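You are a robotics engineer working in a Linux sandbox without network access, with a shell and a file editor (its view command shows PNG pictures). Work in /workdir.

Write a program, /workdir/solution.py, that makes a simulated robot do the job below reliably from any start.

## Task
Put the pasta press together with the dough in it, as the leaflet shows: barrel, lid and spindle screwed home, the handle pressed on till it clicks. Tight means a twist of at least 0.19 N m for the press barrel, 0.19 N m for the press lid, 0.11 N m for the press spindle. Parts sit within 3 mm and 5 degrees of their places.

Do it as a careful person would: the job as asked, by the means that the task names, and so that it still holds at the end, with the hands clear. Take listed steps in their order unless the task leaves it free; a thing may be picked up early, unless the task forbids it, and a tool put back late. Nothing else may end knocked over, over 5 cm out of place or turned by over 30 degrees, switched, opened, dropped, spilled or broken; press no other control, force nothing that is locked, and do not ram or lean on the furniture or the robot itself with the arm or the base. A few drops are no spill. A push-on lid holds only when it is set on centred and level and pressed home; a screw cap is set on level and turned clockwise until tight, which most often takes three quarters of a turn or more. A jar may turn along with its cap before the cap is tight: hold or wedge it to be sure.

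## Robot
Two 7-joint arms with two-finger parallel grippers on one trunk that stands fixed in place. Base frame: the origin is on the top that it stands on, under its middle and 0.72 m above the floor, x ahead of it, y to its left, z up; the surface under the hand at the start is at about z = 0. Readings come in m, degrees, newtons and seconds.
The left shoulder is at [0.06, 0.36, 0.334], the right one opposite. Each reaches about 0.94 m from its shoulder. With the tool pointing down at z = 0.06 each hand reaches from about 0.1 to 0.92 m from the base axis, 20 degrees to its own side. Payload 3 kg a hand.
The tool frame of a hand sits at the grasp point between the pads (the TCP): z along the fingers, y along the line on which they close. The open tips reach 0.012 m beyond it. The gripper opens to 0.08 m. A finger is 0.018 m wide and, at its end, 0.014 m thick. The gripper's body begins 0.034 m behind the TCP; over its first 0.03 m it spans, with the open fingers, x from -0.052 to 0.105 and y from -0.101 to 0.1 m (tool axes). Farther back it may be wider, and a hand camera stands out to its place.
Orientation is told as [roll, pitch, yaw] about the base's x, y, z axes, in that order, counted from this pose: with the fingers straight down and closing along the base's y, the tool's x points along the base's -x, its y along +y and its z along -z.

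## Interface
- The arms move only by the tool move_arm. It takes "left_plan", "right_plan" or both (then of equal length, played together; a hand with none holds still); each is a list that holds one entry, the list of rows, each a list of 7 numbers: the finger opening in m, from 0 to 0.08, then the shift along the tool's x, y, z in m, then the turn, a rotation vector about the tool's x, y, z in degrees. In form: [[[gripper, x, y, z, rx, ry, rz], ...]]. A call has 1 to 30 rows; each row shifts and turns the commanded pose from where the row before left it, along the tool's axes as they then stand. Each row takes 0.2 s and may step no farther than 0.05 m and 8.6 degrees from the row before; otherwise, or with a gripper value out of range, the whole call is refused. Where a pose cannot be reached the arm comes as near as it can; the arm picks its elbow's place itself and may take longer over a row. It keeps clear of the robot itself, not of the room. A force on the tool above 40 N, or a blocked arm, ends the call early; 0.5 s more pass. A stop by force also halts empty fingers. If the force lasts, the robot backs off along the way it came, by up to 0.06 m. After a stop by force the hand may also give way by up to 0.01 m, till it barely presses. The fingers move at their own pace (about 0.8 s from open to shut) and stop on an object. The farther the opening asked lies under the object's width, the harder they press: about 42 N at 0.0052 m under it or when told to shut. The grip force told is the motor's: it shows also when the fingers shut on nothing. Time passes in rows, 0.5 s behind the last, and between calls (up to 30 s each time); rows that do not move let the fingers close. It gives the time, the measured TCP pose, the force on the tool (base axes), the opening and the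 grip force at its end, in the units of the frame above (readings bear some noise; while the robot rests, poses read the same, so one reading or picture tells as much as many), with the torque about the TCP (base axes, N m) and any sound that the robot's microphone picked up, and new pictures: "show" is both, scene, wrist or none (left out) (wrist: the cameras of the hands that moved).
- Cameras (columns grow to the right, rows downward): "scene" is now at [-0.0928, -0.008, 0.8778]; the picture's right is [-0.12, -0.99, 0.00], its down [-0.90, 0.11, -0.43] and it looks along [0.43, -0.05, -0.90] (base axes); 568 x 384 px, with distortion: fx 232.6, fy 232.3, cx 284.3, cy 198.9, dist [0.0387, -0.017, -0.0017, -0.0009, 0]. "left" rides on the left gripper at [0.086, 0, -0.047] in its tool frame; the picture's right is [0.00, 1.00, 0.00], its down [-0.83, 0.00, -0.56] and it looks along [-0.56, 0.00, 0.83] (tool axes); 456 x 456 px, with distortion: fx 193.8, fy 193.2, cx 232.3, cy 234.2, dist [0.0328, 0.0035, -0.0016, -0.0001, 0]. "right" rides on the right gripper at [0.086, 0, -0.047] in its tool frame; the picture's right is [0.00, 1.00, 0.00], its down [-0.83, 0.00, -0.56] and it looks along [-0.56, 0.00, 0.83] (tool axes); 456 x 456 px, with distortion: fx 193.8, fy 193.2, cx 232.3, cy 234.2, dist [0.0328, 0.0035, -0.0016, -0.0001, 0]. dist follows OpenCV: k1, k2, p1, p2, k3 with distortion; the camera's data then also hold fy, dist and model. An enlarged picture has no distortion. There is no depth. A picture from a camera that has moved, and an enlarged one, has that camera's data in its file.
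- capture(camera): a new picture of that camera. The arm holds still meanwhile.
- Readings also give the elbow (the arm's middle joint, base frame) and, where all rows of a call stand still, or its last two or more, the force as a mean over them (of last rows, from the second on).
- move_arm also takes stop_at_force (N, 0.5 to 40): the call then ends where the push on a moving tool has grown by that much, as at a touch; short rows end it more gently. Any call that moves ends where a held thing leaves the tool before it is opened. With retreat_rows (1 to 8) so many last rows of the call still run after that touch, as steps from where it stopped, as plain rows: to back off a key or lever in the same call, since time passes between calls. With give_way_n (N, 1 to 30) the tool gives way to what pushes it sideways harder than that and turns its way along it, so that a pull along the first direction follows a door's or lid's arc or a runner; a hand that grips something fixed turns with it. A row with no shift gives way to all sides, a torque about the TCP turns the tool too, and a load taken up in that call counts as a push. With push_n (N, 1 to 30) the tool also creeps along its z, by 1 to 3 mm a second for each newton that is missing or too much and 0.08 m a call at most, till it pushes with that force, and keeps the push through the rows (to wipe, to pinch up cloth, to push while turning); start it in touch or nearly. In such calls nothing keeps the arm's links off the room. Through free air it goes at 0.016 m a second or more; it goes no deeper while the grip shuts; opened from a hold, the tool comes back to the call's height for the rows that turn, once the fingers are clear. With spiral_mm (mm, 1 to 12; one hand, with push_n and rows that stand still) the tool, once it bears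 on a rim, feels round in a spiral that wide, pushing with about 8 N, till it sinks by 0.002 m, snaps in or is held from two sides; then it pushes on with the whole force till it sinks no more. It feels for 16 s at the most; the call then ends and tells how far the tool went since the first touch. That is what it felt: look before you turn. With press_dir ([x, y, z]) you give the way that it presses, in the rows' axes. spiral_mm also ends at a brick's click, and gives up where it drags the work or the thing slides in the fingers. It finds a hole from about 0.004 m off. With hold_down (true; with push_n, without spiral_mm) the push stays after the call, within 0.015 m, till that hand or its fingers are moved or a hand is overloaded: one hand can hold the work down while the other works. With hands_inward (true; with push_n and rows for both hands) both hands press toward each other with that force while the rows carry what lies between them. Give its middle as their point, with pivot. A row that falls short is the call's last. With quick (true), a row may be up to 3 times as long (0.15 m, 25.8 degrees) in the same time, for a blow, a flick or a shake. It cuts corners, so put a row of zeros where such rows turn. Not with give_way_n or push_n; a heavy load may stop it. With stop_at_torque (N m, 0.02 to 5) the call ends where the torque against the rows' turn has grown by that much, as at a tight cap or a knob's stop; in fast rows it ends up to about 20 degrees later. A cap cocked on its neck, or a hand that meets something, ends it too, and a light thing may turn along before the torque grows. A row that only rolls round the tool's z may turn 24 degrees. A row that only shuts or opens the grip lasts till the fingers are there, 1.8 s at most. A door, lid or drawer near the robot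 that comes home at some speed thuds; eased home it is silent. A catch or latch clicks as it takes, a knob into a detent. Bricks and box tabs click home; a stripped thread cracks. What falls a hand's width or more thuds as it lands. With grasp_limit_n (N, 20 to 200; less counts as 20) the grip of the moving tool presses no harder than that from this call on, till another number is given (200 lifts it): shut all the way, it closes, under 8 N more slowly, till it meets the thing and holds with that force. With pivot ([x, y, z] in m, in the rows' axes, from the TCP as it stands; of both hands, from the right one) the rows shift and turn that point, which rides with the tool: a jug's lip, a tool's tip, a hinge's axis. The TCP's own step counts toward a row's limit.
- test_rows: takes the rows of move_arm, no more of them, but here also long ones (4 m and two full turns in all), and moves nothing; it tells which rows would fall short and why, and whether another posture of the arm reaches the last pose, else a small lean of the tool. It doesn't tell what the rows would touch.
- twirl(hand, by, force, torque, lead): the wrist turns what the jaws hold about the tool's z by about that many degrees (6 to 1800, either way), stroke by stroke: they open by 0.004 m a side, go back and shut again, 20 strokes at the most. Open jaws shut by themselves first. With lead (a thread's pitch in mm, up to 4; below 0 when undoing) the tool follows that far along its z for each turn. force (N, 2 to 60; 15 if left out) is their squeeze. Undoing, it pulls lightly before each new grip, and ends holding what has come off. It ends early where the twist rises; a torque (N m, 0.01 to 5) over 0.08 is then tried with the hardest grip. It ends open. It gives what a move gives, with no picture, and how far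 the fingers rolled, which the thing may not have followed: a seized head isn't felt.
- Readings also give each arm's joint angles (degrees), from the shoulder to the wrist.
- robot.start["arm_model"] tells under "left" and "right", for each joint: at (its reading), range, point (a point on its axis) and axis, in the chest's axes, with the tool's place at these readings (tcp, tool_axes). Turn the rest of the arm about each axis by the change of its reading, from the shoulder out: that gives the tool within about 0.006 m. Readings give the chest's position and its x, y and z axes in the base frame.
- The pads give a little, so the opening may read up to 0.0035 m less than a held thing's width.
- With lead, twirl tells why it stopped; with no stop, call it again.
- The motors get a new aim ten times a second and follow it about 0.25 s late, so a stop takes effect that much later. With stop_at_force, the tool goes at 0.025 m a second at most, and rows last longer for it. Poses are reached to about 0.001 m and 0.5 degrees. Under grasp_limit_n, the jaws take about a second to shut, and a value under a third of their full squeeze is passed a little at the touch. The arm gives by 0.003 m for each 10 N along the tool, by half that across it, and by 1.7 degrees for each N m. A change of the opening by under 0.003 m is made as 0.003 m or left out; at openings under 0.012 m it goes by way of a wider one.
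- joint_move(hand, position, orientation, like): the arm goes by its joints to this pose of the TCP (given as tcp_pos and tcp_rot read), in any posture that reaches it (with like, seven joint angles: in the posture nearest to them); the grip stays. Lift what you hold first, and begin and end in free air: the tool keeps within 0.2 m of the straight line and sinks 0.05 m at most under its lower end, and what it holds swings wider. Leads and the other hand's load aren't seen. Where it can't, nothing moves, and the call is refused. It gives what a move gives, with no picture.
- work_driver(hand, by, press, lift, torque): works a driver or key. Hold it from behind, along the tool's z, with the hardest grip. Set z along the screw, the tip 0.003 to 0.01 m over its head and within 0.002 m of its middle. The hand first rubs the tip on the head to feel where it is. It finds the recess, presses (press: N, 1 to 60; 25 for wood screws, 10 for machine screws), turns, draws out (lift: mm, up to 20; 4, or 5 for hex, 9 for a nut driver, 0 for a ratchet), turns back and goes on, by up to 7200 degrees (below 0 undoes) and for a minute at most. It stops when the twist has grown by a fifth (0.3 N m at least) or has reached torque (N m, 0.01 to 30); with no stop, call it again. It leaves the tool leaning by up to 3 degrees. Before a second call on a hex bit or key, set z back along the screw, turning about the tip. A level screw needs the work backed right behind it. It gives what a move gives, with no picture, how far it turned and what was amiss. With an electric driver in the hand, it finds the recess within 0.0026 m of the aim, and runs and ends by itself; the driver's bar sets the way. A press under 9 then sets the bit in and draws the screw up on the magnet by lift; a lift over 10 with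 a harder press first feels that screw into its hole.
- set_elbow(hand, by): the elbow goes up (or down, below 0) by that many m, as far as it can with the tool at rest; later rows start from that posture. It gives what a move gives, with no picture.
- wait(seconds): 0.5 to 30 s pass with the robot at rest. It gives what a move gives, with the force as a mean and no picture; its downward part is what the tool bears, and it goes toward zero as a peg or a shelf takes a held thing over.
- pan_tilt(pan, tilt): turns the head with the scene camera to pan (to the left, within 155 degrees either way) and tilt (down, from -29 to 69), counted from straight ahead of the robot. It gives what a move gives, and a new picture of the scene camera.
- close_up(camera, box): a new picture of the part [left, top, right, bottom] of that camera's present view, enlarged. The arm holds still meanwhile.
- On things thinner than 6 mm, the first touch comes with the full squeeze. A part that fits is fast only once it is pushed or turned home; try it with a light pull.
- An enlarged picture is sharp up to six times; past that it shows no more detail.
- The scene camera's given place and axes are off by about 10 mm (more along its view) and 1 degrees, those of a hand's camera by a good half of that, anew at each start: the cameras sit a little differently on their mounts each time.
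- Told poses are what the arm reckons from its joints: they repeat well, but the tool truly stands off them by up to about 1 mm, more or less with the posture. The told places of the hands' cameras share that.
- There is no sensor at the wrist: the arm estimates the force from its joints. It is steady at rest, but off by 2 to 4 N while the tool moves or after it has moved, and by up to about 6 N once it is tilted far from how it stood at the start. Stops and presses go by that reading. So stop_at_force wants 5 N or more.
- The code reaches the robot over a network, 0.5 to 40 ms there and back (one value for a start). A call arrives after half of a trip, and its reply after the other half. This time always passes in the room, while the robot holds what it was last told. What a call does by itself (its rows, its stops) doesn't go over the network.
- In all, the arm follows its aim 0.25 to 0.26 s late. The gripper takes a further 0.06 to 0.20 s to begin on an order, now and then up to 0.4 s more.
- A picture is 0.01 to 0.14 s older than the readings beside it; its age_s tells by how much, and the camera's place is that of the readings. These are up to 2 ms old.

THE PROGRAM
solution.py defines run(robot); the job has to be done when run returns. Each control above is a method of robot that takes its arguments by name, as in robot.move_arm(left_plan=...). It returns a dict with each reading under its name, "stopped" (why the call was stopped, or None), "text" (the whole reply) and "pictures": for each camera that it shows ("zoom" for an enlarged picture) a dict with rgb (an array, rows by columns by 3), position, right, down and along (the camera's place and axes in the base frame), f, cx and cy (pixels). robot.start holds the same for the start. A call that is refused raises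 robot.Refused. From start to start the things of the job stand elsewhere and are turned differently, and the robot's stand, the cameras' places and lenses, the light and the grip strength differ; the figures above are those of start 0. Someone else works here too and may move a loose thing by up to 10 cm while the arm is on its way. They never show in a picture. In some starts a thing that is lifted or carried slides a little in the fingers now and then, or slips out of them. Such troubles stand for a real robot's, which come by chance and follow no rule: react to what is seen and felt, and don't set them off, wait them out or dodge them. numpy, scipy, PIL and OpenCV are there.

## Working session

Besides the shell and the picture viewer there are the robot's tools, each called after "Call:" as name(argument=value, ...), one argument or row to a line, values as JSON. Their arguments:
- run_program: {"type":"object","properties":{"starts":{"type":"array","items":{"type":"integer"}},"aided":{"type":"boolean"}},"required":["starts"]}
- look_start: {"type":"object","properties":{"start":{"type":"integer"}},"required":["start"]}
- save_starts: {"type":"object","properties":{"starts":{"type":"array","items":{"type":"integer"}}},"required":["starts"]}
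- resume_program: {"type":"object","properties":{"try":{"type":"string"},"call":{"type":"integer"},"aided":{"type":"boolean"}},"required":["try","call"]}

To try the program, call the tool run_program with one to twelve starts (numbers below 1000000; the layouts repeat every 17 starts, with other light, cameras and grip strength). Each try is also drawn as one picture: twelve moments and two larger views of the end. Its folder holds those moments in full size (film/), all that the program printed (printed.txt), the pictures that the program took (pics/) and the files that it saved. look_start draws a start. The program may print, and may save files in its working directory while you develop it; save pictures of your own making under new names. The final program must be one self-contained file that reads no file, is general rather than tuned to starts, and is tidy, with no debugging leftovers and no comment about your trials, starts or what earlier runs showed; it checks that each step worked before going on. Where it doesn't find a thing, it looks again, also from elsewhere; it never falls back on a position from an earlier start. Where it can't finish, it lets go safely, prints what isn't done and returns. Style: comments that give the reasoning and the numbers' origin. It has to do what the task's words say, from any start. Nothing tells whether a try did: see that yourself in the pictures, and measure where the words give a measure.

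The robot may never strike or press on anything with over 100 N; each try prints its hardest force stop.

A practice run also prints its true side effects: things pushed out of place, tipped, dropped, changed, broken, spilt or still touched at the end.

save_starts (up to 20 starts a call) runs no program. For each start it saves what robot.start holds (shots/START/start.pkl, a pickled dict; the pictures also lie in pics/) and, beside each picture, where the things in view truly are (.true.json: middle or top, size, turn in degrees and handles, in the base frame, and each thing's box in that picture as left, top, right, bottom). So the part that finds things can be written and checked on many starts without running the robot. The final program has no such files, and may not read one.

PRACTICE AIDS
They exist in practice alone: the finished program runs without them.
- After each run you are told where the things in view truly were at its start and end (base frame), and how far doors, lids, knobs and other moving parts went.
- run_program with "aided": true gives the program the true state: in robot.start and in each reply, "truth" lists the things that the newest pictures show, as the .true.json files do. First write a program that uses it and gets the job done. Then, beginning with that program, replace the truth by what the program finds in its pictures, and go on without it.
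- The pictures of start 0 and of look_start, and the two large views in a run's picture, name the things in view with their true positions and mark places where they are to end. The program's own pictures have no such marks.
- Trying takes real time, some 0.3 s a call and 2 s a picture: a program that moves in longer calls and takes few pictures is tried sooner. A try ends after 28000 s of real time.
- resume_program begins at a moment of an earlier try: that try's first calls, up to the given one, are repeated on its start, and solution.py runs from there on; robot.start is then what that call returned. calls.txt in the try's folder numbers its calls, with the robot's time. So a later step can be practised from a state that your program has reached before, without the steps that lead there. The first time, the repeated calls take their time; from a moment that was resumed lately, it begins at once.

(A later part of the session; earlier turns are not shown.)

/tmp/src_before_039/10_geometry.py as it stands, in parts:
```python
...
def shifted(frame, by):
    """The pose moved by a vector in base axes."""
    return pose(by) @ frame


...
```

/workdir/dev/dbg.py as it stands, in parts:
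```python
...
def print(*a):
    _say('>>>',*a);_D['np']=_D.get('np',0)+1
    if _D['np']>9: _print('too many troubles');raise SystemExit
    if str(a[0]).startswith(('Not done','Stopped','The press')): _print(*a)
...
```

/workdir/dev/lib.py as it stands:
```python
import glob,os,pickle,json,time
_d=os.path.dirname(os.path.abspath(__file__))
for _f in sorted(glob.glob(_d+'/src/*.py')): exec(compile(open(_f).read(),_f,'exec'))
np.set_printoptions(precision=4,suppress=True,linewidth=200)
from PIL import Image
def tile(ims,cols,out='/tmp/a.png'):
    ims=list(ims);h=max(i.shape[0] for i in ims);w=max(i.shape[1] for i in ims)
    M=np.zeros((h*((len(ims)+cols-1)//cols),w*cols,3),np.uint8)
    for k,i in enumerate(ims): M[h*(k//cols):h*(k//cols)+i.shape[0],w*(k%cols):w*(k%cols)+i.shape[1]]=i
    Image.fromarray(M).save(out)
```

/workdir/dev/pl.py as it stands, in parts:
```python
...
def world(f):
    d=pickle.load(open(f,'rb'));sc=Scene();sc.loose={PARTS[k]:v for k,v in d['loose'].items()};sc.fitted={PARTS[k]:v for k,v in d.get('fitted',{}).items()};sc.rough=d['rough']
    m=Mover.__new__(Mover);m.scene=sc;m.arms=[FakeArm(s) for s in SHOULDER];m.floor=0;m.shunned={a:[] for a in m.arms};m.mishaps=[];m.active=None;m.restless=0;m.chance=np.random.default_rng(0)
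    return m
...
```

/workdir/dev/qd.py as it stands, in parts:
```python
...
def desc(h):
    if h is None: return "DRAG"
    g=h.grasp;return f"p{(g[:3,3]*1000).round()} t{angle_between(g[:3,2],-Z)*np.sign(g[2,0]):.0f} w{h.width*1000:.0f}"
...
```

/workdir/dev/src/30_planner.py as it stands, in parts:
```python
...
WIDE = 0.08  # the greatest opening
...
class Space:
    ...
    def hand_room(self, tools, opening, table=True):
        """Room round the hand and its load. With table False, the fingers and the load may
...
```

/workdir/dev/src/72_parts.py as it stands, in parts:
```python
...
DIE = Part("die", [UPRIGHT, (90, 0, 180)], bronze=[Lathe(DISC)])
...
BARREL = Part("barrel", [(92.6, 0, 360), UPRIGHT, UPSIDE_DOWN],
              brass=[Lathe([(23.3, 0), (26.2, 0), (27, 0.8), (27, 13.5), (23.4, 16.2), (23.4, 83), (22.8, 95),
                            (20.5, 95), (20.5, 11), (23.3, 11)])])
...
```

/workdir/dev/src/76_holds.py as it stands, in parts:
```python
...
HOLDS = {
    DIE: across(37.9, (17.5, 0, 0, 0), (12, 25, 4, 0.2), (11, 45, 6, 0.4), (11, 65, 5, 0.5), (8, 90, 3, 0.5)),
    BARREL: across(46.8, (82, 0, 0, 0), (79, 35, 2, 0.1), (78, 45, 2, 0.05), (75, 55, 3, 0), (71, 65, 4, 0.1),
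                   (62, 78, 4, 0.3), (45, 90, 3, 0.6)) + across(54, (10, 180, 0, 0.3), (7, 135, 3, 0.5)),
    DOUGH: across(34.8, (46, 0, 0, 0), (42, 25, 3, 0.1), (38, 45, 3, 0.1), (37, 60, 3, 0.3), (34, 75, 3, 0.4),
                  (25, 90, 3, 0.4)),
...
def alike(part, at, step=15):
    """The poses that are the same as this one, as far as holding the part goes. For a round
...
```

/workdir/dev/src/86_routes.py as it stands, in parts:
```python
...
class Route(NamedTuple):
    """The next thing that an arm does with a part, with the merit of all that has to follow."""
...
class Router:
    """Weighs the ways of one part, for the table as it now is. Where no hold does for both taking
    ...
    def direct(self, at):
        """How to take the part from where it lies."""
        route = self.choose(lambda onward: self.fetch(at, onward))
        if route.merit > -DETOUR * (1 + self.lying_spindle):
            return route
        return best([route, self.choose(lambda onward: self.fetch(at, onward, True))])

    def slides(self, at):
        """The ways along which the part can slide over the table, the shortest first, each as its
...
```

```bash
cd /workdir/dev; cat x5.py; cat dbg.py; cat src/30_planner.py
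```

```text
def run(robot):
    job=Job(robot);mv,L,H,sc=job.mover,job.looker,job.handler,job.scene;mv.floor=0
    T={t['name']:t for t in robot.start['truth']}
    arm=mv.arms[0];L.calibrate(arm);eye=L.eyes[arm];eye.cast=colour_cast(eye.snap())
    c=np.array(T['pasta dough']['centre']);hold=HOLDS[DOUGH][0];spot=np.array([.42,.16,.01])
    sc.loose[DOUGH]=pose(c-[0,0,.025]);mv.active=arm
    for n in range(15):
        at=sc.loose[DOUGH];tool=pose(at[:3,3])@hold.grasp
        arm.jaws(jaw_room(hold));arm.settle(shifted(tool,.05*Z),.001,.02)
        at=L.locate(arm,DOUGH)
        if abs(at[2,2])<.9: print('toppled');break
        foot=apply(at,DOUGH.shape.middle)-.025*Z
        if n: print(way,'offset',((foot-before)*1000).round(1))
        tool=pose(foot)@hold.grasp;arm.settle(tool)
        if not H.grip(arm,DOUGH,hold): print('missed');break
        arm.settle(shifted(tool,.03*Z));arm.settle(pose(spot+.045*Z)@hold.grasp,.0003);L.in_hand(arm)
        a=arm.tool@inverse(arm.held.hold.grasp);before=apply(a,DOUGH.shape.middle)-.07*Z;w=arm.opening;arm.held=None
        way=('wide','narrow','mid')[n%3]
        if way=='narrow': arm.jaws(w+.0031);arm.play(np.zeros((3,6)))
        if way=='mid': arm.jaws(w+.0045);arm.play(np.zeros((3,6)))
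        way+=' %.4f %.4f tilt %.1f'%(w,arm.opening,angle_between(a[:3,2],Z))
        arm.jaws(jaw_room(hold));sc.loose[DOUGH]=pose(spot)


# ---- development logging
import pickle,time,os
_D=dict(truth={},n=0,link=None,t0=time.process_time())
_N={'pasta press stand':STAND,'bronze pasta die':DIE,'pasta dough':DOUGH,'press piston':PISTON,'press barrel':BARREL,'press lid':LID,'press spindle':SPINDLE,'press handle':HANDLE,'spindle holder':HOLDER,'dough board':BOARD}
np.set_printoptions(precision=4,suppress=True,linewidth=220)
_log=[];_print=print
def _say(*a):
    if not _log: _log.append(open('log.txt','w'))
    _print(f"[{_D['link'].reading['t']:.0f} c{time.process_time()-_D['t0']:.0f}]",*a,flush=True,file=_log[0])
def print(*a):
    _say('>>>',*a);_D['np']=_D.get('np',0)+1
    if _D['np']>9: _print('too many troubles');raise SystemExit
    if str(a[0]).startswith(('Not done','Stopped','The press')): _print(*a)
def _call(self,control,**k):
    _D['link']=self
    if time.time()-_D.setdefault('w0',time.time())>4200: _print('dev time limit');raise SystemExit
    try: r=_call0(self,control,**k)
    except Refusal as e: _say('REFUSED',control,np.round(k.get('like',[])),str(e)[:200]);raise
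    for t in r.get('truth') or []:
        if t['name'] in _N: _D['truth'][_N[t['name']]]=t
    if 'left_tcp_pos' in r:
        extra=' | '.join(l for l in r['text'].split('\n') if l and not l.startswith(('left_','right_','chest','head pan','t:','truth')))
        if r['stopped'] or 'heard' in extra or control=='twirl' or 'spiral_mm' in k:
            s=k.get('hand') or ('left' if 'left_plan' in k else 'right')
            _say('   ',control,{a:b for a,b in k.items() if 'plan' not in a and a not in('like','position','orientation')},'z',r[s+'_tcp_pos'][2],'F',r[s+'_ft_force'],'Tz',r[s+'_wrist_torque'][2],'w',r[s+'_gripper_width'],('grip %.1f '%r[s+'_gripper_force'])+' | '.join(x for x in extra.split(' | ') if 'joints allow' not in x).replace('the commanded pose now lies on the row','').replace('the force on the tool changed by as much as was asked','touch')[:200])
    return r
_call0=Link.call;Link.call=_call
def _err(part,at):
    part=DOUGH if part.name=='dough' else part
    t=_D['truth'].get(OWNER.get(part,part))
    if t is None: return ''
    m=apply(at,OWNER.get(part,part).shape.middle)
    return f"err {((m-t['centre'])*1000).round(1)} true {t['tilt']}/{t['yaw']:.0f}"
_last=[]
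def _matched(views,part,poses,radius,others=(),freedom=LOOSE,keep=2):
    r=_matched0(views,part,poses,radius,others,freedom,keep);_last.append((views[-1],part,r,others,poses,freedom));del _last[:-40];return r
_matched0=matched;matched=_matched
def _pic(tag,*more):
    v0=_last[-1][0];view,part,(w,at),others,poses,freedom=max([l for l in _last if l[0] is v0][-2:] if tag in('locate',) else [l for l in _last if l[0] is v0],key=lambda l:l[2][0])
    _D['n']+=1;name=f"d{_D['n']:03d}_{tag}_{part.name.split()[-1]}"
    im=view.rgb.copy();p,px,n,wt=edges_in(view,part.shape,at,5*view.pixel_size(apply(at,part.shape.middle)),others)
    for u,k in zip(px,wt): cv2.circle(im,(int(round(u[0])),int(round(u[1]))),1,(255,0,0) if k==1 else (0,255,255),-1)
    cv2.imwrite(name+'.jpg',im[...,::-1])
    nm={id(p.shape):p.name for p in [*_N.values(),*OWNER]}
    pickle.dump(dict(rgb=view.rgb,f=view.f,centre=view.centre,camera=view.camera,cast=view.cast,tool=view.own[0][1],opening=2*view.own[0][0].solids[1].frame[1,3],part=part.name,at=at,poses=poses,freedom=freedom,others=[(nm[id(s)],a) for s,a in others],truth={k.name:v for k,v in _D['truth'].items()}),open(name+'.pkl','wb'))
    _say(' ',name,f'w {w:.2f} at {at[:3,3]} tilt {angle_between(at[:3,2],Z):.1f} yaw {np.degrees(np.arctan2(at[1,0],at[0,0])):.0f}',_err(part,at),*more)
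def _wrap(cls,name,after=None,before=None):
    f=getattr(cls,name)
    def g(self,*a,**k):
        if before: before(self,*a,**k)
        r=None
        try:
            r=f(self,*a,**k);return r
        finally:
            if after:
                try: after(self,r,*a,**k)
                except Exception as e: print('dbg',name,repr(e))
    setattr(cls,name,g)
def _hold(h):
    if h is None: return "DRAG"
    g=h.grasp;return f"hold p{(g[:3,3]*1000).round(1)} tilt {angle_between(g[:3,2],-Z)*np.sign(g[2,0]):.1f} w{h.width*1000:.0f}"
for _n in ('locate','aim','in_press'): _wrap(Looker,_n,(lambda n:lambda s,r,*a,**k:_last and _pic(n))(_n),lambda *a,**k:_last.clear())
_wrap(Looker,'in_hand',lambda s,r,arm,*a:_pic('hand',_hold(arm.held.hold),'open',arm.opening,'grip',arm.read('gripper_force')))
_wrap(Looker,'look_down',lambda s,r,v,aside,wanted,w:(_say('vantage',v,{p.name:round(float(x),2) for p,x in w.items()}),_D.update(w=w)))
_wrap(Looker,'survey',lambda s,r,wanted,*a:[_say('   ',p.name,apply(at,p.shape.middle),f'tilt {angle_between(at[:3,2],Z):.0f}',_err(p,at)) for p,at in s.scene.loose.items() if p in wanted])
def _route(tag):
    def g(s,r,*a):
        _say(tag,s.part.name,f'merit {r.merit:.2f}',*((r.arm.side,_hold(r.hold),'q',r.moves[0].joints.round(),'seat',r.seat and r.seat.mouth,r.base[:2,3] if r.seat else '','HANDOVER '+_hold(r.taker.hold) if r.taker else '') if r.moves else ()))
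        if not r.moves: pickle.dump(dict(loose={p.name:a for p,a in s.scene.loose.items()},fitted={p.name:a for p,a in s.scene.fitted.items()},rough=s.scene.rough),open('scene_fail.pkl','wb'))
    return g
_wrap(Router,'first',_route('FIRST'));_wrap(Router,'next',_route('NEXT'))
_wrap(Handler,'lower',lambda s,r,arm,goal,*a,**k:_say('  lowered',((arm.tool-goal)[:3,3]*1000).round(1),'F',arm.force))
def _scene(s,name): pickle.dump(dict(loose={p.name:a for p,a in s.scene.loose.items()},fitted={p.name:a for p,a in s.scene.fitted.items()},rough=s.scene.rough,joints=[a.joints for a in s.mover.arms]),open(name+'.pkl','wb'))
_wrap(Looker,'survey',lambda s,r,wanted,*a:len(wanted)>1 and _scene(s,'scene'))
_hs0=hole_sign
def hole_sign(view,at):
    r=_hs0(view,at)
    if r:
        if _D.get('hv') is not view: _D['hv']=view;_pic('hole')
        _say('    hole sign',(-at[:3,2]).round(1),round(r,2))
    return r
_wrap(Handler,'screw',lambda s,r,p:_say('SCREWED',p.name,r))
_wrap(Handler,'grip',lambda s,r,arm,part,hold:_say('  grip',part.name,'asked',round(arm.asked,4),'open',arm.opening,'N',arm.squeeze))
_wrap(Job,'leave',lambda s,r:_say('END',[p.name for p in s.to_do]))

# ----------------------------------------------------- the robot's own shape
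# Rows of balls (x, y, z, radius). The robot keeps its links off itself but not off
# the room, so every move is first checked against this model.

def rod(start, end, radius):
    count = int(np.linalg.norm(np.subtract(end, start)) / (0.8 * radius)) + 2
    return np.c_[np.linspace(start, end, count), np.full(count, radius)]


def rods(*each):
    return np.vstack([rod(*r) for r in each])


# The arm's base and links 1 to 7, on the straight arm, from the shoulder.
LINK_BALLS = (
    rods(((-0.09, 0, -0.28), (0, 0, -0.28), 0.08), ((0, 0, -0.25), (0, 0, -0.21), 0.066)),
    rods(((0, 0, -0.16), (0, -0.07, -0.01), 0.062)),
    rods(((0, 0, 0), (0, 0.07, 0), 0.06), ((0, 0.05, 0.05), (0, 0, 0.16), 0.062)),
    rods(((0, 0, 0.2), (0.0825, 0.055, 0.316), 0.06)),
    rods(((0.0825, -0.055, 0.316), (0, 0, 0.42), 0.06)),
    rods(((0, 0, 0.45), (0, 0.01, 0.49), 0.06), ((0, 0.06, 0.55), (0, 0.09, 0.66), 0.038),
         ((0, 0.08, 0.7), (0, 0.04, 0.7), 0.054)),
    rods(((0, 0, 0.7), (0.088, 0, 0.7), 0.052), ((0.088, 0, 0.74), (0.088, 0, 0.67), 0.048)),
    rods(((0.088, 0, 0.64), (0.088, 0, 0.625), 0.046)),
)
LINK_OF_BALL = np.concatenate([[i] * len(b) for i, b in enumerate(LINK_BALLS)])
LINK_RADII = np.vstack(LINK_BALLS)[:, 3]
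# The head's post with its foot and bracket, in the base frame.
TRUNK_BALLS = rods(((0, 0, 0.005), (0, 0, 0.04), 0.052), ((-0.12, 0, 0.095), (0.04, 0, 0.095), 0.034),
                   ((0, 0, 0.12), (0, 0, 0.8), 0.028), ((-0.08, 0, 0.86), (-0.04, 0, 0.86), 0.11))
# The hand in tool axes: the bar of its body, the box on its back, the camera on its stalk.
PALM_BALLS = rods(((0.008, -0.09, -0.046), (0.008, 0.09, -0.046), 0.0125),
                  ((-0.008, -0.09, -0.046), (-0.008, 0.09, -0.046), 0.0125),
                  ((0, -0.083, -0.066), (0, 0.083, -0.066), 0.023),
                  ((0, -0.08, -0.102), (0, 0.08, -0.102), 0.029),
                  ((-0.035, -0.006, -0.055), (-0.035, 0.006, -0.065), 0.022),
                  ((0.04, 0, -0.085), (0.07, 0, -0.07), 0.014), ((0.084, 0, -0.064), (0.088, 0, -0.068), 0.024))
# One finger, y counted from its pad: 18 mm wide, 14 mm thick at the tip, bent outward behind it.
FINGER_BALLS = np.array([[x, 0.007, z, 0.007] for x in (-0.003, 0.003) for z in (0.005, -0.004)]
                        + [[0, 0.015, -0.016, 0.01], [0, 0.018, -0.028, 0.011]])
TIP = 0.012  # the fingers reach this far beyond the TCP
WIDE = 0.08  # the greatest opening


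def hand_balls(opening):
    finger = FINGER_BALLS + [0, opening / 2, 0, 0]
    return np.vstack([PALM_BALLS, finger, finger * [1, -1, 1, 1]])


def link_centres(side, joints):
    frames = link_frames(side, joints)
    mirror = [1, SENSE[side][0], 1]  # the left arm is the right one's mirror image
    return np.concatenate([apply(f, b[:, :3] * mirror) for f, b in zip(frames, LINK_BALLS)], 1)


def placed(frame, balls):
    return np.c_[apply(frame, balls[:, :3]), balls[:, 3]]


def link_balls(side, joints):
    return np.c_[link_centres(side, joints)[0], LINK_RADII]


def robot_balls(side, joints):
    """One whole arm with its open hand, in the base frame."""
    return np.vstack([link_balls(side, joints), placed(tool_poses(side, joints)[0], hand_balls(WIDE))])


def ball_gaps(centres, radii, others, other_radii):
    """Least gap between two sets of balls, for each of n placings of the first (or of both)."""
    square = ((centres ** 2).sum(-1)[..., None] + (others ** 2).sum(-1)[..., None, :]
              - 2 * centres @ np.swapaxes(others, -1, -2))
    return (np.sqrt(np.maximum(square, 0)) - radii[:, None] - other_radii).min((-1, -2))


# ------------------------------------------------------------------ planning

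AMPLE = 0.04  # more room than this counts no more
ARM_MARGIN = 0.012  # the links' balls are rough, and the arm picks its own elbow in a straight move
SELF_MARGIN = 0.008
JOINT_MARGIN = 8  # degrees; nearer to the end of a joint's range, the robot refuses moves or falls short


class Space:
    """The room that one arm has, among clouds of obstacle points and beside the other arm."""

    def __init__(self, side, points, neighbour, load, floor, shunned):
        self.side, self.floor = side, floor
        self.shunned = np.reshape(shunned, (-1, 7))  # postures that have led to trouble
        self.tree = cKDTree(np.vstack([points, [[0, 0, -1]]]))
        self.load = load  # balls in tool axes
        self.robot = np.vstack([TRUNK_BALLS, *(LINK_BALLS[0] + [*s, 0] for s in SHOULDER.values()), neighbour])

    def among_things(self, centres, radii):
        found = self.tree.query(centres, distance_upper_bound=radii.max() + AMPLE)[0]
        return np.minimum(found - radii, AMPLE).min(-1)

    def hand_room(self, tools, opening, table=True):
        """Room round the hand and its load. With table False, the fingers and the load may
        come down to the table top."""
        balls = np.vstack([hand_balls(opening), self.load])
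        centres, radii = apply(tools, balls[:, :3]), balls[:, 3]
        above = (centres[..., 2] - radii)[:, :None if table else len(PALM_BALLS)].min(-1) - self.floor
        return np.min([self.among_things(centres, radii), above,
                       ball_gaps(centres, radii, self.robot[:, :3], self.robot[:, 3]) - SELF_MARGIN / 2], 0)

    def arm_room(self, joints):
        """Room round the links, and between the arm's outer and inner parts."""
        centres = link_centres(self.side, joints)
        moving, inner, outer = LINK_OF_BALL >= 3, np.isin(LINK_OF_BALL, (1, 2)), LINK_OF_BALL >= 5
        hand = np.vstack([hand_balls(WIDE)[::2], self.load[::3]])
        ends = np.concatenate([centres[:, outer], apply(tool_poses(self.side, joints), hand[:, :3])], 1)
        links, radii = centres[:, moving], LINK_RADII[moving]
        forearm = np.flatnonzero(LINK_OF_BALL == 5)[:-3]
        return np.min([
            self.among_things(links, radii) - ARM_MARGIN,
            (links[..., 2] - radii).min(-1) - self.floor - ARM_MARGIN,
            # The robot refuses to come near itself, so this gap counts half.
            (ball_gaps(links, radii, self.robot[:, :3], self.robot[:, 3]) - SELF_MARGIN) / 2,
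            ball_gaps(ends, np.r_[LINK_RADII[outer], hand[:, 3]], centres[:, inner], LINK_RADII[inner]) - SELF_MARGIN,
            ball_gaps(ends[:, outer.sum():], hand[:, 3], centres[:, forearm], LINK_RADII[forearm])], 0)

    def room(self, joints, opening):
        return np.minimum(self.hand_room(tool_poses(self.side, joints), opening), self.arm_room(joints))

    def rate(self, strokes, opening, near, spin=(0, 0), least=2 * MM):
        """For each stroke (n, m, 4, 4: tool poses passed in one straight move) the best posture
        at its first pose, and a merit of up to 0, or -inf where there is none. The last joint
        has to be free to turn the tool by spin (degrees back and forth) besides."""
        count, length = strokes.shape[:2]
        merit, best = np.full(count, -np.inf), np.zeros((count, 7))
        hand = self.hand_room(strokes.reshape(-1, 4, 4), opening, False).reshape(count, length).min(1)
        rolls = np.arange(JOINT_LOW[6] + JOINT_MARGIN + 1, JOINT_HIGH[6] - JOINT_MARGIN, 3.0)
        ends = rolls[:, None] + SENSE[self.side][6] * np.array(spin)
        rolls = rolls[((ends > JOINT_LOW[6]) & (ends < JOINT_HIGH[6])).all(1)]
        for i in np.flatnonzero(hand > least):
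            joints = postures(self.side, np.tile(strokes[i], (len(rolls), 1, 1)), np.repeat(rolls, length))
            joints = joints.reshape(len(rolls), length, 4, 7).swapaxes(1, 2).reshape(-1, length, 7)
            slack = joint_room(joints).min(1)
            swing = np.ptp(joints, axis=1).max(1)
            good = (slack > JOINT_MARGIN) & (swing < 50)
            joints, slack, swing = joints[good], slack[good], swing[good]
            if not len(joints):
                continue
            # Away from the joints' ends, with a bent elbow and an untwisted arm, near the given posture.
            first = joints[:, 0]
            cost = (shortfall(slack, 20) + 3 * shortfall(slack - JOINT_MARGIN, 6) + shortfall(joints[..., 3].min(1) - 27, 35)
                    + swing / 200
                    + (np.abs(first[:, 2]) + np.abs(first[:, 4])) / 600 + np.abs(first - near).sum(1) / 2000
                    + 2 * (np.abs(first[:, None] - self.shunned).max(-1) < 25).sum(1))
            few = np.argsort(cost)
            few = np.r_[few[:4], few[4::3]][:14]
            arm = self.arm_room(joints[few].reshape(-1, 7)).reshape(-1, length).min(1)
            cost = np.where(arm > 0, cost[few] + shortfall(arm, 0.025), np.inf)
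            merit[i], best[i] = -cost.min() - 2 * shortfall(hand[i], 0.025), first[few[np.argmin(cost)]]
        return merit, best

    def passable(self, a, b, opening, need):
        """Is the straight way in joint angles clear? Near an end that has less room than is
        needed, that end's room has to do."""
        span = np.abs(b - a).max()
        share = np.linspace(0, 1, int(span / 2) + 3)
        room = self.room(a + share[:, None] * (b - a), opening)
        allowed = np.minimum(room[0] + share * span * MM / 2, room[-1] + (1 - share) * span * MM / 2)
        return bool((room >= np.minimum(need, allowed - 2 * MM)).all())

    def path(self, start, goal, opening):
        """Postures that lead from start to goal, or None. Two trees grow toward each other
        through random postures, then the corners are cut."""
        rng = np.random.default_rng(0)
        for need, tries in ((0.02, 150), (0.008, 500)):
            if self.passable(start, goal, opening, need):
                return [goal]
            trees = [[[start]], [[goal]]]
            for n in range(tries):
                grow, meet = trees[n % 2], trees[1 - n % 2]
                # Most ways round lie a little above the straight one; a few need a wide detour.
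                toward = start + rng.random() * (goal - start) + rng.normal(0, 10 + n / 4, 7)
                toward[1] -= 15 * rng.random()
                toward = np.clip(toward, JOINT_LOW + 5, JOINT_HIGH - 5)
                stem = min(grow, key=lambda way: np.abs(way[-1] - toward).sum())
                node = stem[-1] + (toward - stem[-1]) * min(1, 50 / np.abs(toward - stem[-1]).max())
                if self.room(node, opening)[0] < need or not self.passable(stem[-1], node, opening, need):
                    continue
                grow.append(stem + [node])
                rest = min(meet, key=lambda way: np.abs(way[-1] - node).sum())
                if self.passable(node, rest[-1], opening, need):
                    way = grow[-1] + rest[::-1]
                    return self.shortened(way[::-1] if n % 2 else way, opening, need)
        return None

    def shortened(self, way, opening, need):
        out, i = [], 0
        while i < len(way) - 1:
            i = next((j for j in range(len(way) - 1, i + 1, -1) if self.passable(way[i], way[j], opening, need)), i + 1)
            out.append(way[i])
        return out


def shortfall(value, enough):
    """0 where there is enough, rising to 1 where there is none."""
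    return np.clip(1 - value / enough, 0, 2) ** 2
```

```bash
cd /workdir/dev; W=170 ./seg 39 12 150 540 60; cat pl.py | head -80
```

```text
[177] REFUSED joint_move [139. 39. -30. 110. 105. -17. -6.] it found no way there; nothing moved
[177] REFUSED joint_move [129. 30. -10. 100. 82. -9. -10.] it found no way there; nothing moved
[177] REFUSED joint_move [124. 26. 1. 96. 70. -5. -11.] it found no way there; nothing moved
[177] >>> barrel: the right arm finds no way
[177] FIRST barrel merit -3.42 left hold p[-1.4 0. 79.4] tilt -45.0 w47 q [ 14. 74. 78. 162. -69. 112. 19.] seat None 
[211] >>> barrel: the left arm finds no way
[211] FIRST barrel merit -4.35 left hold p[-1.4 0. 79.4] tilt -45.0 w47 q [-132. 79. -70. 164. 59. 88. -86.] seat None 
[248] REFUSED joint_move [-132. 79. -70. 164. 59. 88. -86.] it found no way there; nothing moved
[250] REFUSED joint_move [-132. 79. -70. 164. 59. 88. -86.] it found no way there; nothing moved
[250] REFUSED joint_move [-132. 79. -70. 164. 59. 88. -86.] it found no way there; nothing moved
[250] >>> barrel: the left arm finds no way
[253] FIRST barrel merit -4.60 left hold p[-1.4 0. 79.4] tilt -45.0 w47 q [ 48. -79. 110. 164. 59. 88. -86.] seat None 
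[299] REFUSED joint_move [ 48. -79. 110. 164. 59. 88. -86.] it found no way there; nothing moved
[301] REFUSED joint_move [ 48. -79. 110. 164. 59. 88. -86.] it found no way there; nothing moved
[302] REFUSED joint_move [ 48. -79. 110. 164. 59. 88. -86.] it found no way there; nothing moved
[304] REFUSED joint_move [ 48. -79. 110. 164. 59. 88. -86.] it found no way there; nothing moved
[304] >>> barrel: the left arm finds no way
[306] FIRST barrel merit -4.32 left hold p[-1.4 0. 79.4] tilt -45.0 w47 q [ 19. 49. 79. 164. -60. 90. 10.] seat None 
[337] REFUSED joint_move [ 19. 49. 79. 164. -60. 90. 10.] it found no way there; nothing moved
[337] REFUSED joint_move [ 28. 19. 83. 163. -34. 89. -13.] it found no way there; nothing moved
[338] REFUSED joint_move [ 28. 19. 83. 163. -34. 89. -13.] it found no way there; nothing moved
[338] REFUSED joint_move [ 30. 11. 84. 162. -27. 89. -18.] it found no way there; nothing moved
[338] >>> barrel: the left arm finds no way
[340] FIRST barrel merit -5.52 left hold p[-1.4 0. 79.4] tilt -45.0 w47 q [ 14. 74. 78. 162. -69. 112. 19.] seat None 
[370] REFUSED joint_move [ 28. 36. 98. 169. -21. 73. -18.] it found no way there; nothing moved
[371] REFUSED joint_move [ 28. 36. 98. 169. -21. 73. -18.] it found no way there; nothing moved
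[372] REFUSED joint_move [ 28. 36. 98. 169. -21. 73. -18.] it found no way there; nothing moved
[373] REFUSED joint_move [ 28. 36. 98. 169. -21. 73. -18.] it found no way there; nothing moved
[373] >>> barrel: the left arm finds no way
[375] FIRST barrel merit -6.21 left hold p[-1.4 0. 79.4] tilt -45.0 w47 q [ 19. 49. 79. 164. -60. 90. 10.] seat None 
[404] REFUSED joint_move [ 19. 49. 79. 164. -60. 90. 10.] it found no way there; nothing moved
[405] REFUSED joint_move [ 19. 49. 79. 164. -60. 90. 10.] it found no way there; nothing moved
[405] REFUSED joint_move [ 19. 46. 87. 164. -48. 88. 4.] it found no way there; nothing moved
[405] >>> barrel: the left arm finds no way
[408] FIRST barrel merit -6.60 left hold p[-1.4 0. 79.4] tilt -45.0 w47 q [ 48. -79. 110. 164. 59. 88. -86.] seat None 
[441] REFUSED joint_move [ 48. -79. 110. 164. 59. 88. -86.] it found no way there; nothing moved
[442] REFUSED joint_move [ 48. -79. 110. 164. 59. 88. -86.] it found no way there; nothing moved
[442] >>> barrel: the left arm finds no way
[445] FIRST barrel merit -6.57 left hold p[-1.4 0. 79.4] tilt -45.0 w47 q [-132. 79. -70. 164. 59. 88. -86.] seat None 
[492] REFUSED joint_move [-132. 79. -70. 164. 59. 88. -86.] it found no way there; nothing moved
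[494] REFUSED joint_move [-132. 79. -70. 164. 59. 88. -86.] it found no way there; nothing moved
[494] REFUSED joint_move [-132. 79. -70. 164. 59. 88. -86.] it found no way there; nothing moved
[494] >>> barrel: the left arm finds no way
[496] FIRST barrel merit -7.55 left hold p[-1.4 0. 79.4] tilt -45.0 w47 q [ 14. 74. 78. 162. -69. 112. 19.] seat None 
[525] >>> barrel: the left arm finds no way
[536] END [barrel, dough, piston, lid, spindle, handle]
[536] >>> Not done: barrel, dough, piston, lid, spindle, handle
from lib import *
import sys
PARTS={p.name:p for p in (STAND,HOLDER,BOARD,*SEATS)}
class FakeArm:
    def __init__(s,side): s.side=side;s.joints=PARKED;s.held=None;s.opening=WIDE
    tool=property(lambda s:tool_poses(s.side,s.joints)[0])
def world(f):
    d=pickle.load(open(f,'rb'));sc=Scene();sc.loose={PARTS[k]:v for k,v in d['loose'].items()};sc.fitted={PARTS[k]:v for k,v in d.get('fitted',{}).items()};sc.rough=d['rough']
    m=Mover.__new__(Mover);m.scene=sc;m.arms=[FakeArm(s) for s in SHOULDER];m.floor=0;m.shunned={a:[] for a in m.arms};m.mishaps=[];m.active=None;m.restless=0;m.chance=np.random.default_rng(0)
    return m
def plan_pic(m,c=None,r=0.3,n=500):
    sc=m.scene;c=sc.loose[STAND][:2,3] if c is None else c
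    im=np.full((n,n,3),255,np.uint8)
    def px(p): return np.c_[n/2-(p[:,1]-c[1])/r*n/2,n/2-(p[:,0]-c[0])/r*n/2].astype(int)
    R=sc.rough[np.argsort(sc.rough[:,2])]
    R=R[(np.abs(R[:,:2]-c)<r).all(1)];col=cv2.applyColorMap(np.uint8(np.minimum(R[:,2:]/.12,1)*255),cv2.COLORMAP_JET)[:,0,::-1]
    for k,u in zip(col.tolist(),px(R).tolist()): cv2.circle(im,u,2,k,-1)
    for part,at in sc.things():
        for u in px(apply(at,part.cloud)): cv2.circle(im,tuple(u),1,(90,90,90),-1)
    for b in np.vstack([TRUNK_BALLS[:2],*(LINK_BALLS[0]+[*s,0] for s in SHOULDER.values())]): cv2.circle(im,tuple(px(b[None])[0]),int(b[3]/r*n/2),(255,0,255),1)
    return im
def why(m,part):
    R=Router(m,part);at=m.scene.loose[part]
    for h in HOLDS[part]+SPARE_HOLDS.get(part,[]):
        tools=[f@h.grasp for f in alike(part,at)];st=np.array([[backed(t,STAND_OFF),backed(t,STAND_OFF/3),t,shifted(t,LIFT*Z)] for t in tools if t[2,2]<-.15])
        if not len(st): continue
        s=f"{(h.grasp[:3,3]*1000).round()} {angle_between(h.grasp[:3,2],-Z)*np.sign(h.grasp[2,0]):.0f} serves {serves(part,h)}"
        for a in m.arms:
            hr=R.spaces[a].hand_room(st.reshape(-1,4,4),jaw_room(h),False).reshape(len(st),-1).min(1)
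            s+=f" | {a.side} hand {hr.max()*1000:.0f} low {lowest_finger(st[:,2],jaw_room(h)).max()*1000:.1f} take {R.take(a,h,at,True).merit:.1f} fit {R.fit(a,h).merit:.1f}"
        print(s)
def parts_room(sp,joints):
    centres=link_centres(sp.side,joints)
    moving, inner, outer = LINK_OF_BALL >= 3, np.isin(LINK_OF_BALL, (1, 2)), LINK_OF_BALL >= 5
    hand = hand_balls(WIDE)[::2]
    ends = np.concatenate([centres[:, outer], apply(tool_poses(sp.side, joints), hand[:, :3])], 1)
    links, radii = centres[:, moving], LINK_RADII[moving]
    forearm = np.flatnonzero(LINK_OF_BALL == 5)[:-3];nt=len(TRUNK_BALLS);nb=nt+2*len(LINK_BALLS[0])
    g=lambda b:ball_gaps(links, radii, b[:, :3], b[:, 3])
    return np.array([sp.among_things(links, radii),(links[..., 2] - radii).min(-1),g(sp.robot[:nt]),g(sp.robot[nt:nb]),g(sp.robot[nb:]),
      ball_gaps(ends, np.r_[LINK_RADII[outer], hand[:, 3]], centres[:, inner], LINK_RADII[inner]),ball_gaps(ends[:, outer.sum():], hand[:, 3], centres[:, forearm], LINK_RADII[forearm])]).T
def limits(m,part,holds=None,top=8):
    R=Router(m,part);at=m.scene.loose[part];out=[]
    for h in holds or HOLDS[part]+SPARE_HOLDS.get(part,[]):
        T=np.array(alike(part,at))@h.grasp;T=T[(T[:,2,2]<-.15)&(lowest_finger(T,jaw_room(h))>-.0025)]
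        for t in T:
            st=np.array([backed(t,STAND_OFF),backed(t,STAND_OFF/3),t,shifted(t,LIFT*Z)])
            for a in m.arms:
                sp=R.spaces[a];hr=sp.hand_room(st,jaw_room(h),False).min()
                if hr<-.004: continue
                rolls=np.arange(-203,114,3.);J=postures(a.side,np.tile(st,(len(rolls),1,1)),np.repeat(rolls,4)).reshape(len(rolls),4,4,7).swapaxes(1,2).reshape(-1,4,7)
                J=J[(joint_room(J).min(1)>2)&(np.ptp(J,axis=1).max(1)<50)]
                if not len(J): continue
                P=parts_room(sp,J.reshape(-1,7)).reshape(len(J),4,-1).min(1);i=P.min(1).argmax()
                out.append((min(P[i].min()-.008,hr),f"{a.side} tilt {angle_between(h.grasp[:3,2],-Z)*np.sign(h.grasp[2,0]):.0f} h{h.grasp[2,3]*1000:.0f} roll {np.degrees(np.arcsin(t[2,1])):.0f} hand {hr*1000:.0f} things/table/post/bases/other/self/fore {(P[i]*1000).round().astype(int)} q {J[i,2].round().astype(int)}"))
    for o in sorted(out,key=lambda o:-o[0])[:top]: print(o[1])
if __name__=='__main__':
    ims=[]
    for a in sys.argv[1:]:
        run,st,f,name=a.split(':');m=world(f'/workdir/runs/{int(run):03d}_start{st}/{f}.pkl');part=PARTS[name];print(a,m.scene.loose[part][:3,3],m.scene.loose[part][2,2].round(2));why(m,part);ims.append(plan_pic(m,m.scene.loose[part][:2,3],.22,400))
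    tile(ims,min(len(ims),3))
```

```bash
cd /workdir/dev; ls ../runs/039_start12 | head -30; ls ../runs/039_start12/film; W=170 ./seg 39 12 0 180 70; ls ../shots/ ../pics | head -50
```

```text
calls.txt
d001_locate_die.jpg
d001_locate_die.pkl
d002_locate_die.jpg
d002_locate_die.pkl
d003_hand_die.jpg
d003_hand_die.pkl
d004_hand_die.jpg
d004_hand_die.pkl
d005_aim_ring.jpg
d005_aim_ring.pkl
d006_hand_die.jpg
d006_hand_die.pkl
d007_aim_ring.jpg
d007_aim_ring.pkl
d008_hand_die.jpg
d008_hand_die.pkl
d009_aim_ring.jpg
d009_aim_ring.pkl
d010_hand_die.jpg
d010_hand_die.pkl
d011_aim_ring.jpg
d011_aim_ring.pkl
d012_in_press_die.jpg
d012_in_press_die.pkl
film
film.png
log.txt
pics
printed.txt
00_0s.png
01_18s.png
02_59s.png
03_75s.png
04_98s.png
05_119s.png
06_141s.png
07_172s.png
08_242s.png
09_334s.png
10_434s.png
11_536s.png
[105] stand [0.4168 0.0731 0.055 ] tilt 0 err [-0.2 1.1 0. ] true 0/-99
[105] holder [ 0.3602 -0.0773 0.018 ] tilt 0 err [0.2 2.7 0. ] true 0/-90
[105] die [0.2489 0.2733 0.008 ] tilt 0 err [-1.1 1.3 0. ] true 0/-176
[105] barrel [0.0687 0.2187 0.0253] tilt 93 err [-1.3 -0.3 -0.7] true 93/-153
[105] dough [0.3126 0.2357 0.025 ] tilt 0 err [-1.4 1.7 -0. ] true 0/91
[105] piston [ 0.2452 -0.1036 0.013 ] tilt 0 err [ 1.2 2.4 -0. ] true 0/-110
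[105] lid [0.2718 0.1346 0.0171] tilt 0 err [-0.2 1.6 0.1] true 0/119
[105] spindle [ 0.2718 -0.0037 0.0102] tilt 84 err [-0.2 2.3 -0.8] true 84/-28
[105] handle [ 0.1261 -0.0215 0.0091] tilt 0 err [ 0.1 0.5 -0.9] true 0/-43
[105] board [0.4183 0.2616 0.005 ] tilt 0 err [-1.7 1.6 0. ] true 0/-86
[105] FIRST die merit -1.90 right hold p[ 0. 0. 17.5] tilt 0.0 w38 q [ 46. 43. 30. 100. -29. 45. -14.] seat None 
[116] d001_locate_die w 0.76 at [ 0.2507 0.2722 -0.0003] tilt 0.1 yaw -0 err [ 0.7 0.2 -0.3] true 0/-176
[122] d002_locate_die w 0.78 at [ 0.2506 0.2722 -0. ] tilt 0.1 yaw -0 err [ 0.6 0.2 -0. ] true 0/-176
[127] grip die asked 0.0 open 0.0371 N 29.2
[129] d003_hand_die w 0.80 at [0.2504 0.2721 0.0386] tilt 0.1 yaw 105 err [ 0.4 0.1 -0.4] true 0/-176 hold p[-0.1 -0.1 17.6] tilt -0.2 w38 open 0.0371 grip 29.0
[129] NEXT die merit -1.08 right hold p[-0.1 -0.1 17.6] tilt -0.2 w38 q [ 43. 14. 8. 125. -3. 42. 61.] seat 0.11 [0.4168 0.0731] 
[133] d004_hand_die w 0.56 at [0.4165 0.0729 0.1652] tilt 0.3 yaw -9 err [-0.5 -0.1 0.2] true 0/70 hold p[ 0.1 -0. 17.5] tilt 0.4 w38 open 0.0371 grip 28.9
[133] d005_aim_ring w 0.66 at [ 0.417 0.0714 -0.0002] tilt 0.0 yaw 82 err [-0. -0.6 -0.2] true 0/-99
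[137] d006_hand_die w 0.55 at [0.4173 0.072 0.1345] tilt 0.4 yaw -8 err [-0.8 0. -0.5] true 0/70 hold p[ 0. -0. 17.5] tilt 0.4 w38 open 0.0371 grip 28.5
[137] d007_aim_ring w 0.67 at [0.4165 0.0714 0.0002] tilt 0.0 yaw 82 err [-0.5 -0.6 0.2] true 0/-99
[140] d008_hand_die w 0.50 at [0.4167 0.0708 0.1144] tilt 0.3 yaw -8 err [-0.3 -0.2 -0.6] true 1/70 hold p[ 0. -0. 17.5] tilt 0.5 w38 open 0.0371 grip 29.0
[140] d009_aim_ring w 0.66 at [ 0.416 0.0716 -0.0001] tilt 0.0 yaw 82 err [-1. -0.4 -0.1] true 0/-99
[144] d010_hand_die w 0.51 at [0.4156 0.0717 0.1144] tilt 0.4 yaw -9 err [-0.4 -0.2 -0.6] true 1/70 hold p[-0. -0. 17.6] tilt 0.5 w38 open 0.0371 grip 29.5
[144] d011_aim_ring w 0.67 at [ 0.416 0.0718 -0.0001] tilt 0.0 yaw 82 err [-1. -0.2 -0.1] true 0/-99
[146] lowered [ 0.9 -0.3 -0.2] F [ 1.4 0.2 -0.7]
[149] d012_in_press_die w 0.59 at [0.4166 0.072 0.1018] tilt 0.4 yaw 82 err [-0.4 0. -0.2] true 0/70
[149] FIRST barrel merit -3.21 right hold p[ 2.5 0. 76.7] tilt 55.0 w47 q [142. 48. -34. 113. 122. -17. -26.] seat None 
[177] REFUSED joint_move [139. 39. -30. 110. 105. -17. -6.] it found no way there; nothing moved
[177] REFUSED joint_move [129. 30. -10. 100. 82. -9. -10.] it found no way there; nothing moved
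[177] REFUSED joint_move [124. 26. 1. 96. 70. -5. -11.] it found no way there; nothing moved
[177] >>> barrel: the right arm finds no way
[177] FIRST barrel merit -3.42 left hold p[-1.4 0. 79.4] tilt -45.0 w47 q [ 14. 74. 78. 162. -69. 112. 19.] seat None 
../pics:

../shots/:
0
1
10
11
12
13
14
15
16
2
3
4
5
6
7
8
9
```

```bash
cd /workdir/dev; ls ../shots/12 ../shots/12/pics ../runs/039_start12/pics | head -40; ./py pl.py 39:12:scene:barrel 2>&1 | cut -c1-150
```

```text
../runs/039_start12/pics:
000_left.json
000_left.png
000_right.json
000_right.png
000_scene.json
000_scene.png
001_left.json
001_left.png
002_right.json
002_right.png
003_zoom.json
003_zoom.png
004_zoom.json
004_zoom.png
006_zoom.json
006_zoom.png
007_zoom.json
007_zoom.png
012_left.json
012_left.png
014_left.json
014_left.png
017_left.json
017_left.png
019_left.json
019_left.png
021_left.json
021_left.png
022_zoom.json
022_zoom.png
024_zoom.json
024_zoom.png
025_zoom.json
025_zoom.png
026_zoom.json
026_zoom.png
027_zoom.json
027_zoom.png
029_zoom.json
39:12:scene:barrel [0.1107 0.2406 0.0274] -0.05
[-1.  0. 81.] -35 serves True | left hand -3 low 10.9 take -inf fit -0.2 | right hand -11 low 10.9 take -inf fit -0.2
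[ 1.  0. 81.] 35 serves True | left hand -31 low 10.9 take -inf fit -0.2 | right hand -31 low 10.9 take -inf fit -0.2
[-1.  0. 79.] -45 serves True | left hand -6 low 10.5 take -3.1 fit -0.2 | right hand -6 low 10.5 take -inf fit -0.3
[ 1.  0. 79.] 45 serves True | left hand -17 low 10.5 take -inf fit -0.2 | right hand -18 low 10.5 take -inf fit -0.3
[-2.  0. 77.] -55 serves True | left hand 0 low 11.4 take -inf fit -0.2 | right hand -3 low 11.4 take -inf fit -0.3
[ 2.  0. 77.] 55 serves True | left hand 0 low 11.4 take -inf fit -0.2 | right hand -3 low 11.4 take -3.1 fit -0.3
[-4.  0. 73.] -65 serves True | left hand 3 low 13.0 take -inf fit -0.3 | right hand -5 low 13.0 take -inf fit -0.3
[ 4.  0. 73.] 65 serves True | left hand 3 low 13.0 take -inf fit -0.2 | right hand -5 low 13.0 take -inf fit -0.3
[-4.  0. 63.] -78 serves True | left hand 14 low 14.6 take -inf fit -1.1 | right hand 6 low 14.6 take -inf fit -1.6
[ 4.  0. 63.] 78 serves True | left hand 14 low 14.6 take -inf fit -0.3 | right hand 6 low 14.6 take -inf fit -0.4
[-3.  0. 45.] -90 serves False | left hand 3 low 16.0 take -inf fit -inf | right hand -1 low 16.0 take -inf fit -inf
[ 3.  0. 45.] 90 serves False | left hand 3 low 16.0 take -inf fit -inf | right hand -1 low 16.0 take -inf fit -inf
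[-2.  0.  5.] -135 serves False | left hand -13 low 14.4 take -inf fit -inf | right hand -13 low 14.4 take -inf fit -inf
[2. 0. 5.] 135 serves False | left hand -13 low 14.4 take -inf fit -inf | right hand -13 low 14.4 take -inf fit -inf
[-0.  0. 83.] -20 serves True | left hand -13 low 11.9 take -inf fit -0.3 | right hand -13 low 11.9 take -inf fit -0.2
[ 0.  0. 83.] 20 serves True | left hand -52 low 11.9 take -inf fit -0.2 | right hand -52 low 11.9 take -inf fit -0.2
[-4.  0. 86.] -62 serves True | left hand 3 low 12.2 take -inf fit -0.3 | right hand 0 low 12.2 take -inf fit -0.3
[ 4.  0. 86.] 62 serves True | left hand 3 low 12.2 take -inf fit -0.2 | right hand 0 low 12.2 take -inf fit -0.3
[-4.  0. 85.] -80 serves True | left hand 17 low 13.9 take -inf fit -1.2 | right hand 14 low 13.9 take -inf fit -1.3
[ 4.  0. 85.] 80 serves True | left hand 17 low 13.9 take -inf fit -0.3 | right hand 14 low 13.9 take -inf fit -0.4
[-2.  0. 50.] -80 serves True | left hand 8 low 13.5 take -inf fit -1.7 | right hand 0 low 13.5 take -inf fit -2.3
[ 2.  0. 50.] 80 serves True | left hand 8 low 13.5 take -inf fit -0.9 | right hand 0 low 13.5 take -inf fit -0.8
[-2.  0. 30.] -80 serves True | left hand -0 low 14.4 take -inf fit -1.1 | right hand -3 low 14.4 take -inf fit -1.7
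[ 2.  0. 30.] 80 serves True | left hand -0 low 14.4 take -inf fit -1.4 | right hand -3 low 14.4 take -inf fit -1.2
[-3.  0. 29.] -105 serves False | left hand -2 low 15.4 take -inf fit -inf | right hand -4 low 15.4 take -inf fit -inf
[ 3.  0. 29.] 105 serves False | left hand -2 low 15.4 take -inf fit -inf | right hand -4 low 15.4 take -inf fit -inf
[-4.  0.  8.] -80 serves True | left hand -0 low 17.3 take -inf fit -inf | right hand -3 low 17.3 take -inf fit -inf
[4. 0. 8.] 80 serves True | left hand -0 low 17.3 take -inf fit -inf | right hand -3 low 17.3 take -inf fit -2.4
[-4.  0.  6.] -110 serves False | left hand -1 low 16.8 take -inf fit -inf | right hand -8 low 16.8 take -inf fit -inf
[4. 0. 6.] 110 serves False | left hand -1 low 16.8 take -inf fit -inf | right hand -8 low 16.8 take -inf fit -inf
[-1.  0.  6.] -158 serves False | left hand -37 low 14.7 take -inf fit -inf | right hand -37 low 14.7 take -inf fit -inf
[1. 0. 6.] 158 serves False | left hand -28 low 14.7 take -inf fit -inf | right hand -28 low 14.7 take -inf fit -inf
```

View /workdir/runs/039_start12/film/07_172s.png

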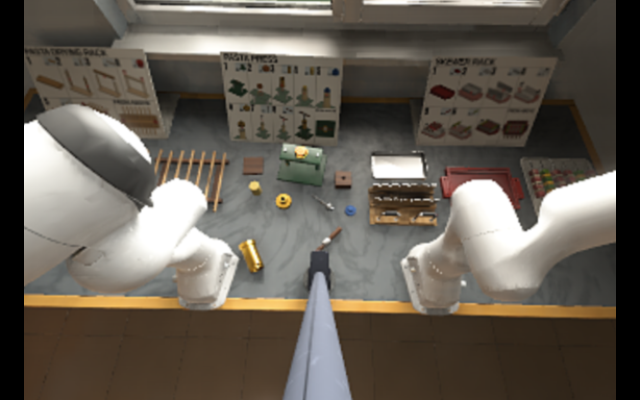

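View /tmp/a.png

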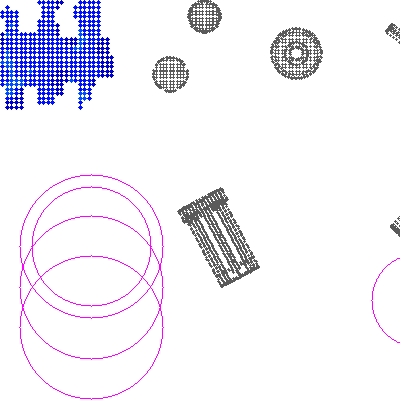

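```bash
cd /workdir/dev; grep -n "joint_move" ../runs/039_start12/calls.txt | sed -n '20,30p' | cut -c1-330; cat src/20_kinematics.py | head -30
```

```text
124:124 204.2 s joint_move
125:125 206.0 s joint_move
126:126 208.1 s joint_move
127:127 211.0 s joint_move
129:129 244.9 s joint_move
130:130 246.8 s joint_move
131:131 248.4 s joint_move
132:132 249.5 s joint_move
133:133 250.4 s joint_move
136:136 288.6 s joint_move
137:137 291.1 s joint_move
# -------------------------------------------------------------- kinematics
# The chain is robot.start["arm_model"] wound back to a straight, upright arm
# (joint 6 reads 180 there), in m from the shoulder. The left arm's roll joints
# count the other way round.

SHOULDER = {"left": np.array([0.06, 0.36, 0.334]), "right": np.array([0.06, -0.36, 0.334])}
SENSE = {"left": np.array([-1, 1, -1, 1, -1, 1, -1]), "right": np.ones(7)}
STRAIGHT = np.array([0, 0, 0, 0, 0, 180, 0])
JOINT_LOW = np.array([-164, -99, -164, 6, -164, -33, -209])
JOINT_HIGH = np.array([164, 99, 164, 174, 164, 179, 119])
ELBOW, WRIST, TCP = np.array([[0.0825, 0, 0.316], [0, 0, 0.7], [0.088, 0, 0.493]])
JOINT_AXES = (Z, Y, Z, Y, Z, Y, -Z)
JOINT_POINTS = (np.zeros(3),) * 3 + (ELBOW, WRIST, WRIST, TCP)


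def link_frames(side, joints):
    """Frames of the base and the seven links for rows of joint readings: (8, n, 4, 4)."""
    angles = (np.atleast_2d(joints) - STRAIGHT) * SENSE[side]
    frames = [pose(np.tile(SHOULDER[side], (len(angles), 1)))]
    for axis, point, angle in zip(JOINT_AXES, JOINT_POINTS, angles.T):
        rotation = turn(axis, angle)
        frames.append(frames[-1] @ pose(point - rotation @ point, rotation))
    return np.array(frames)


def tool_poses(side, joints):
    return link_frames(side, joints)[7] @ pose(TCP, TOOL_DOWN)


def postures(side, tools, roll):
```

```bash
cd /workdir/dev; cat > q.py <<'E'
from pl import *
import time
m=world('/workdir/runs/039_start12/scene.pkl');sc=m.scene;del sc.loose[DIE];sc.fitted[DIE]=.1021
R=Router(m,BARREL);at=sc.loose[BARREL]
grasps = np.vstack([np.array(alike(BARREL, at, 30)) @ hold.grasp for hold in HOLDS[BARREL]]);grasps = grasps[grasps[:, 2, 2] < -0.85]
from qd import desc
for way in R.slides(at):
    t=time.time();r=R.direct(shifted(at,way[-1])) if len(way)%2 else Route()
    print(way[-1].round(3),(R.spaces[m.arms[0]].hand_room(shifted(grasps, way[-1]), WIDE, False).max()*1000).round(),desc(r) if r.moves else '',round(time.time()-t,1))
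E
cat qd.py | head -20; timeout 500 ./py q.py
```

```text
from pl import *
def desc(h):
    if h is None: return "DRAG"
    g=h.grasp;return f"p{(g[:3,3]*1000).round()} t{angle_between(g[:3,2],-Z)*np.sign(g[2,0]):.0f} w{h.width*1000:.0f}"
if __name__=='__main__':
  for p in SEATS:
    for h in HOLDS[p]+SPARE_HOLDS.get(p,[]):
        b=placed(h.grasp,PALM_BALLS);g=(cKDTree(p.shape.cloud(.002)).query(b[:,:3])[0]-b[:,3]).min()
        if g<.003: print(p.name,desc(h),round(g*1000,1))
  for f,p in (('033_start3/scene_fail',SPINDLE),('033_start7/scene_fail',SPINDLE),('033_start7/scene',DOUGH),('033_start12/scene_fail',BARREL),('033_start4/scene',BARREL)):
    m=world(f'../runs/{f}.pkl');t=time.time();r=Router(m,p).first();print(f,p.name,round(r.merit,2),r.hold and desc(r.hold),r.moves and (r.arm.side,r.moves[0].joints.round(),len(r.moves)),round(time.time()-t))
[-0.009 -0.005  0.   ] 7.0  0.0
[0.009 0.005 0.   ] -3.0  0.0Traceback (most recent call last):
  File "/workdir/dev/q.py", line 9, in <module>
    print(way[-1].round(3),(R.spaces[m.arms[0]].hand_room(shifted(grasps, way[-1]), WIDE, False).max()*1000).round(),desc(r) if r.moves else '',round(time.time()-t,1))
                                                                                                                     ~~~~^^^
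  File "/workdir/dev/qd.py", line 4, in desc
    g=h.grasp;return f"p{(g[:3,3]*1000).round()} t{angle_between(g[:3,2],-Z)*np.sign(g[2,0]):.0f} w{h.width*1000:.0f}"
      ^^^^^^^
AttributeError: 'Route' object has no attribute 'grasp'
```

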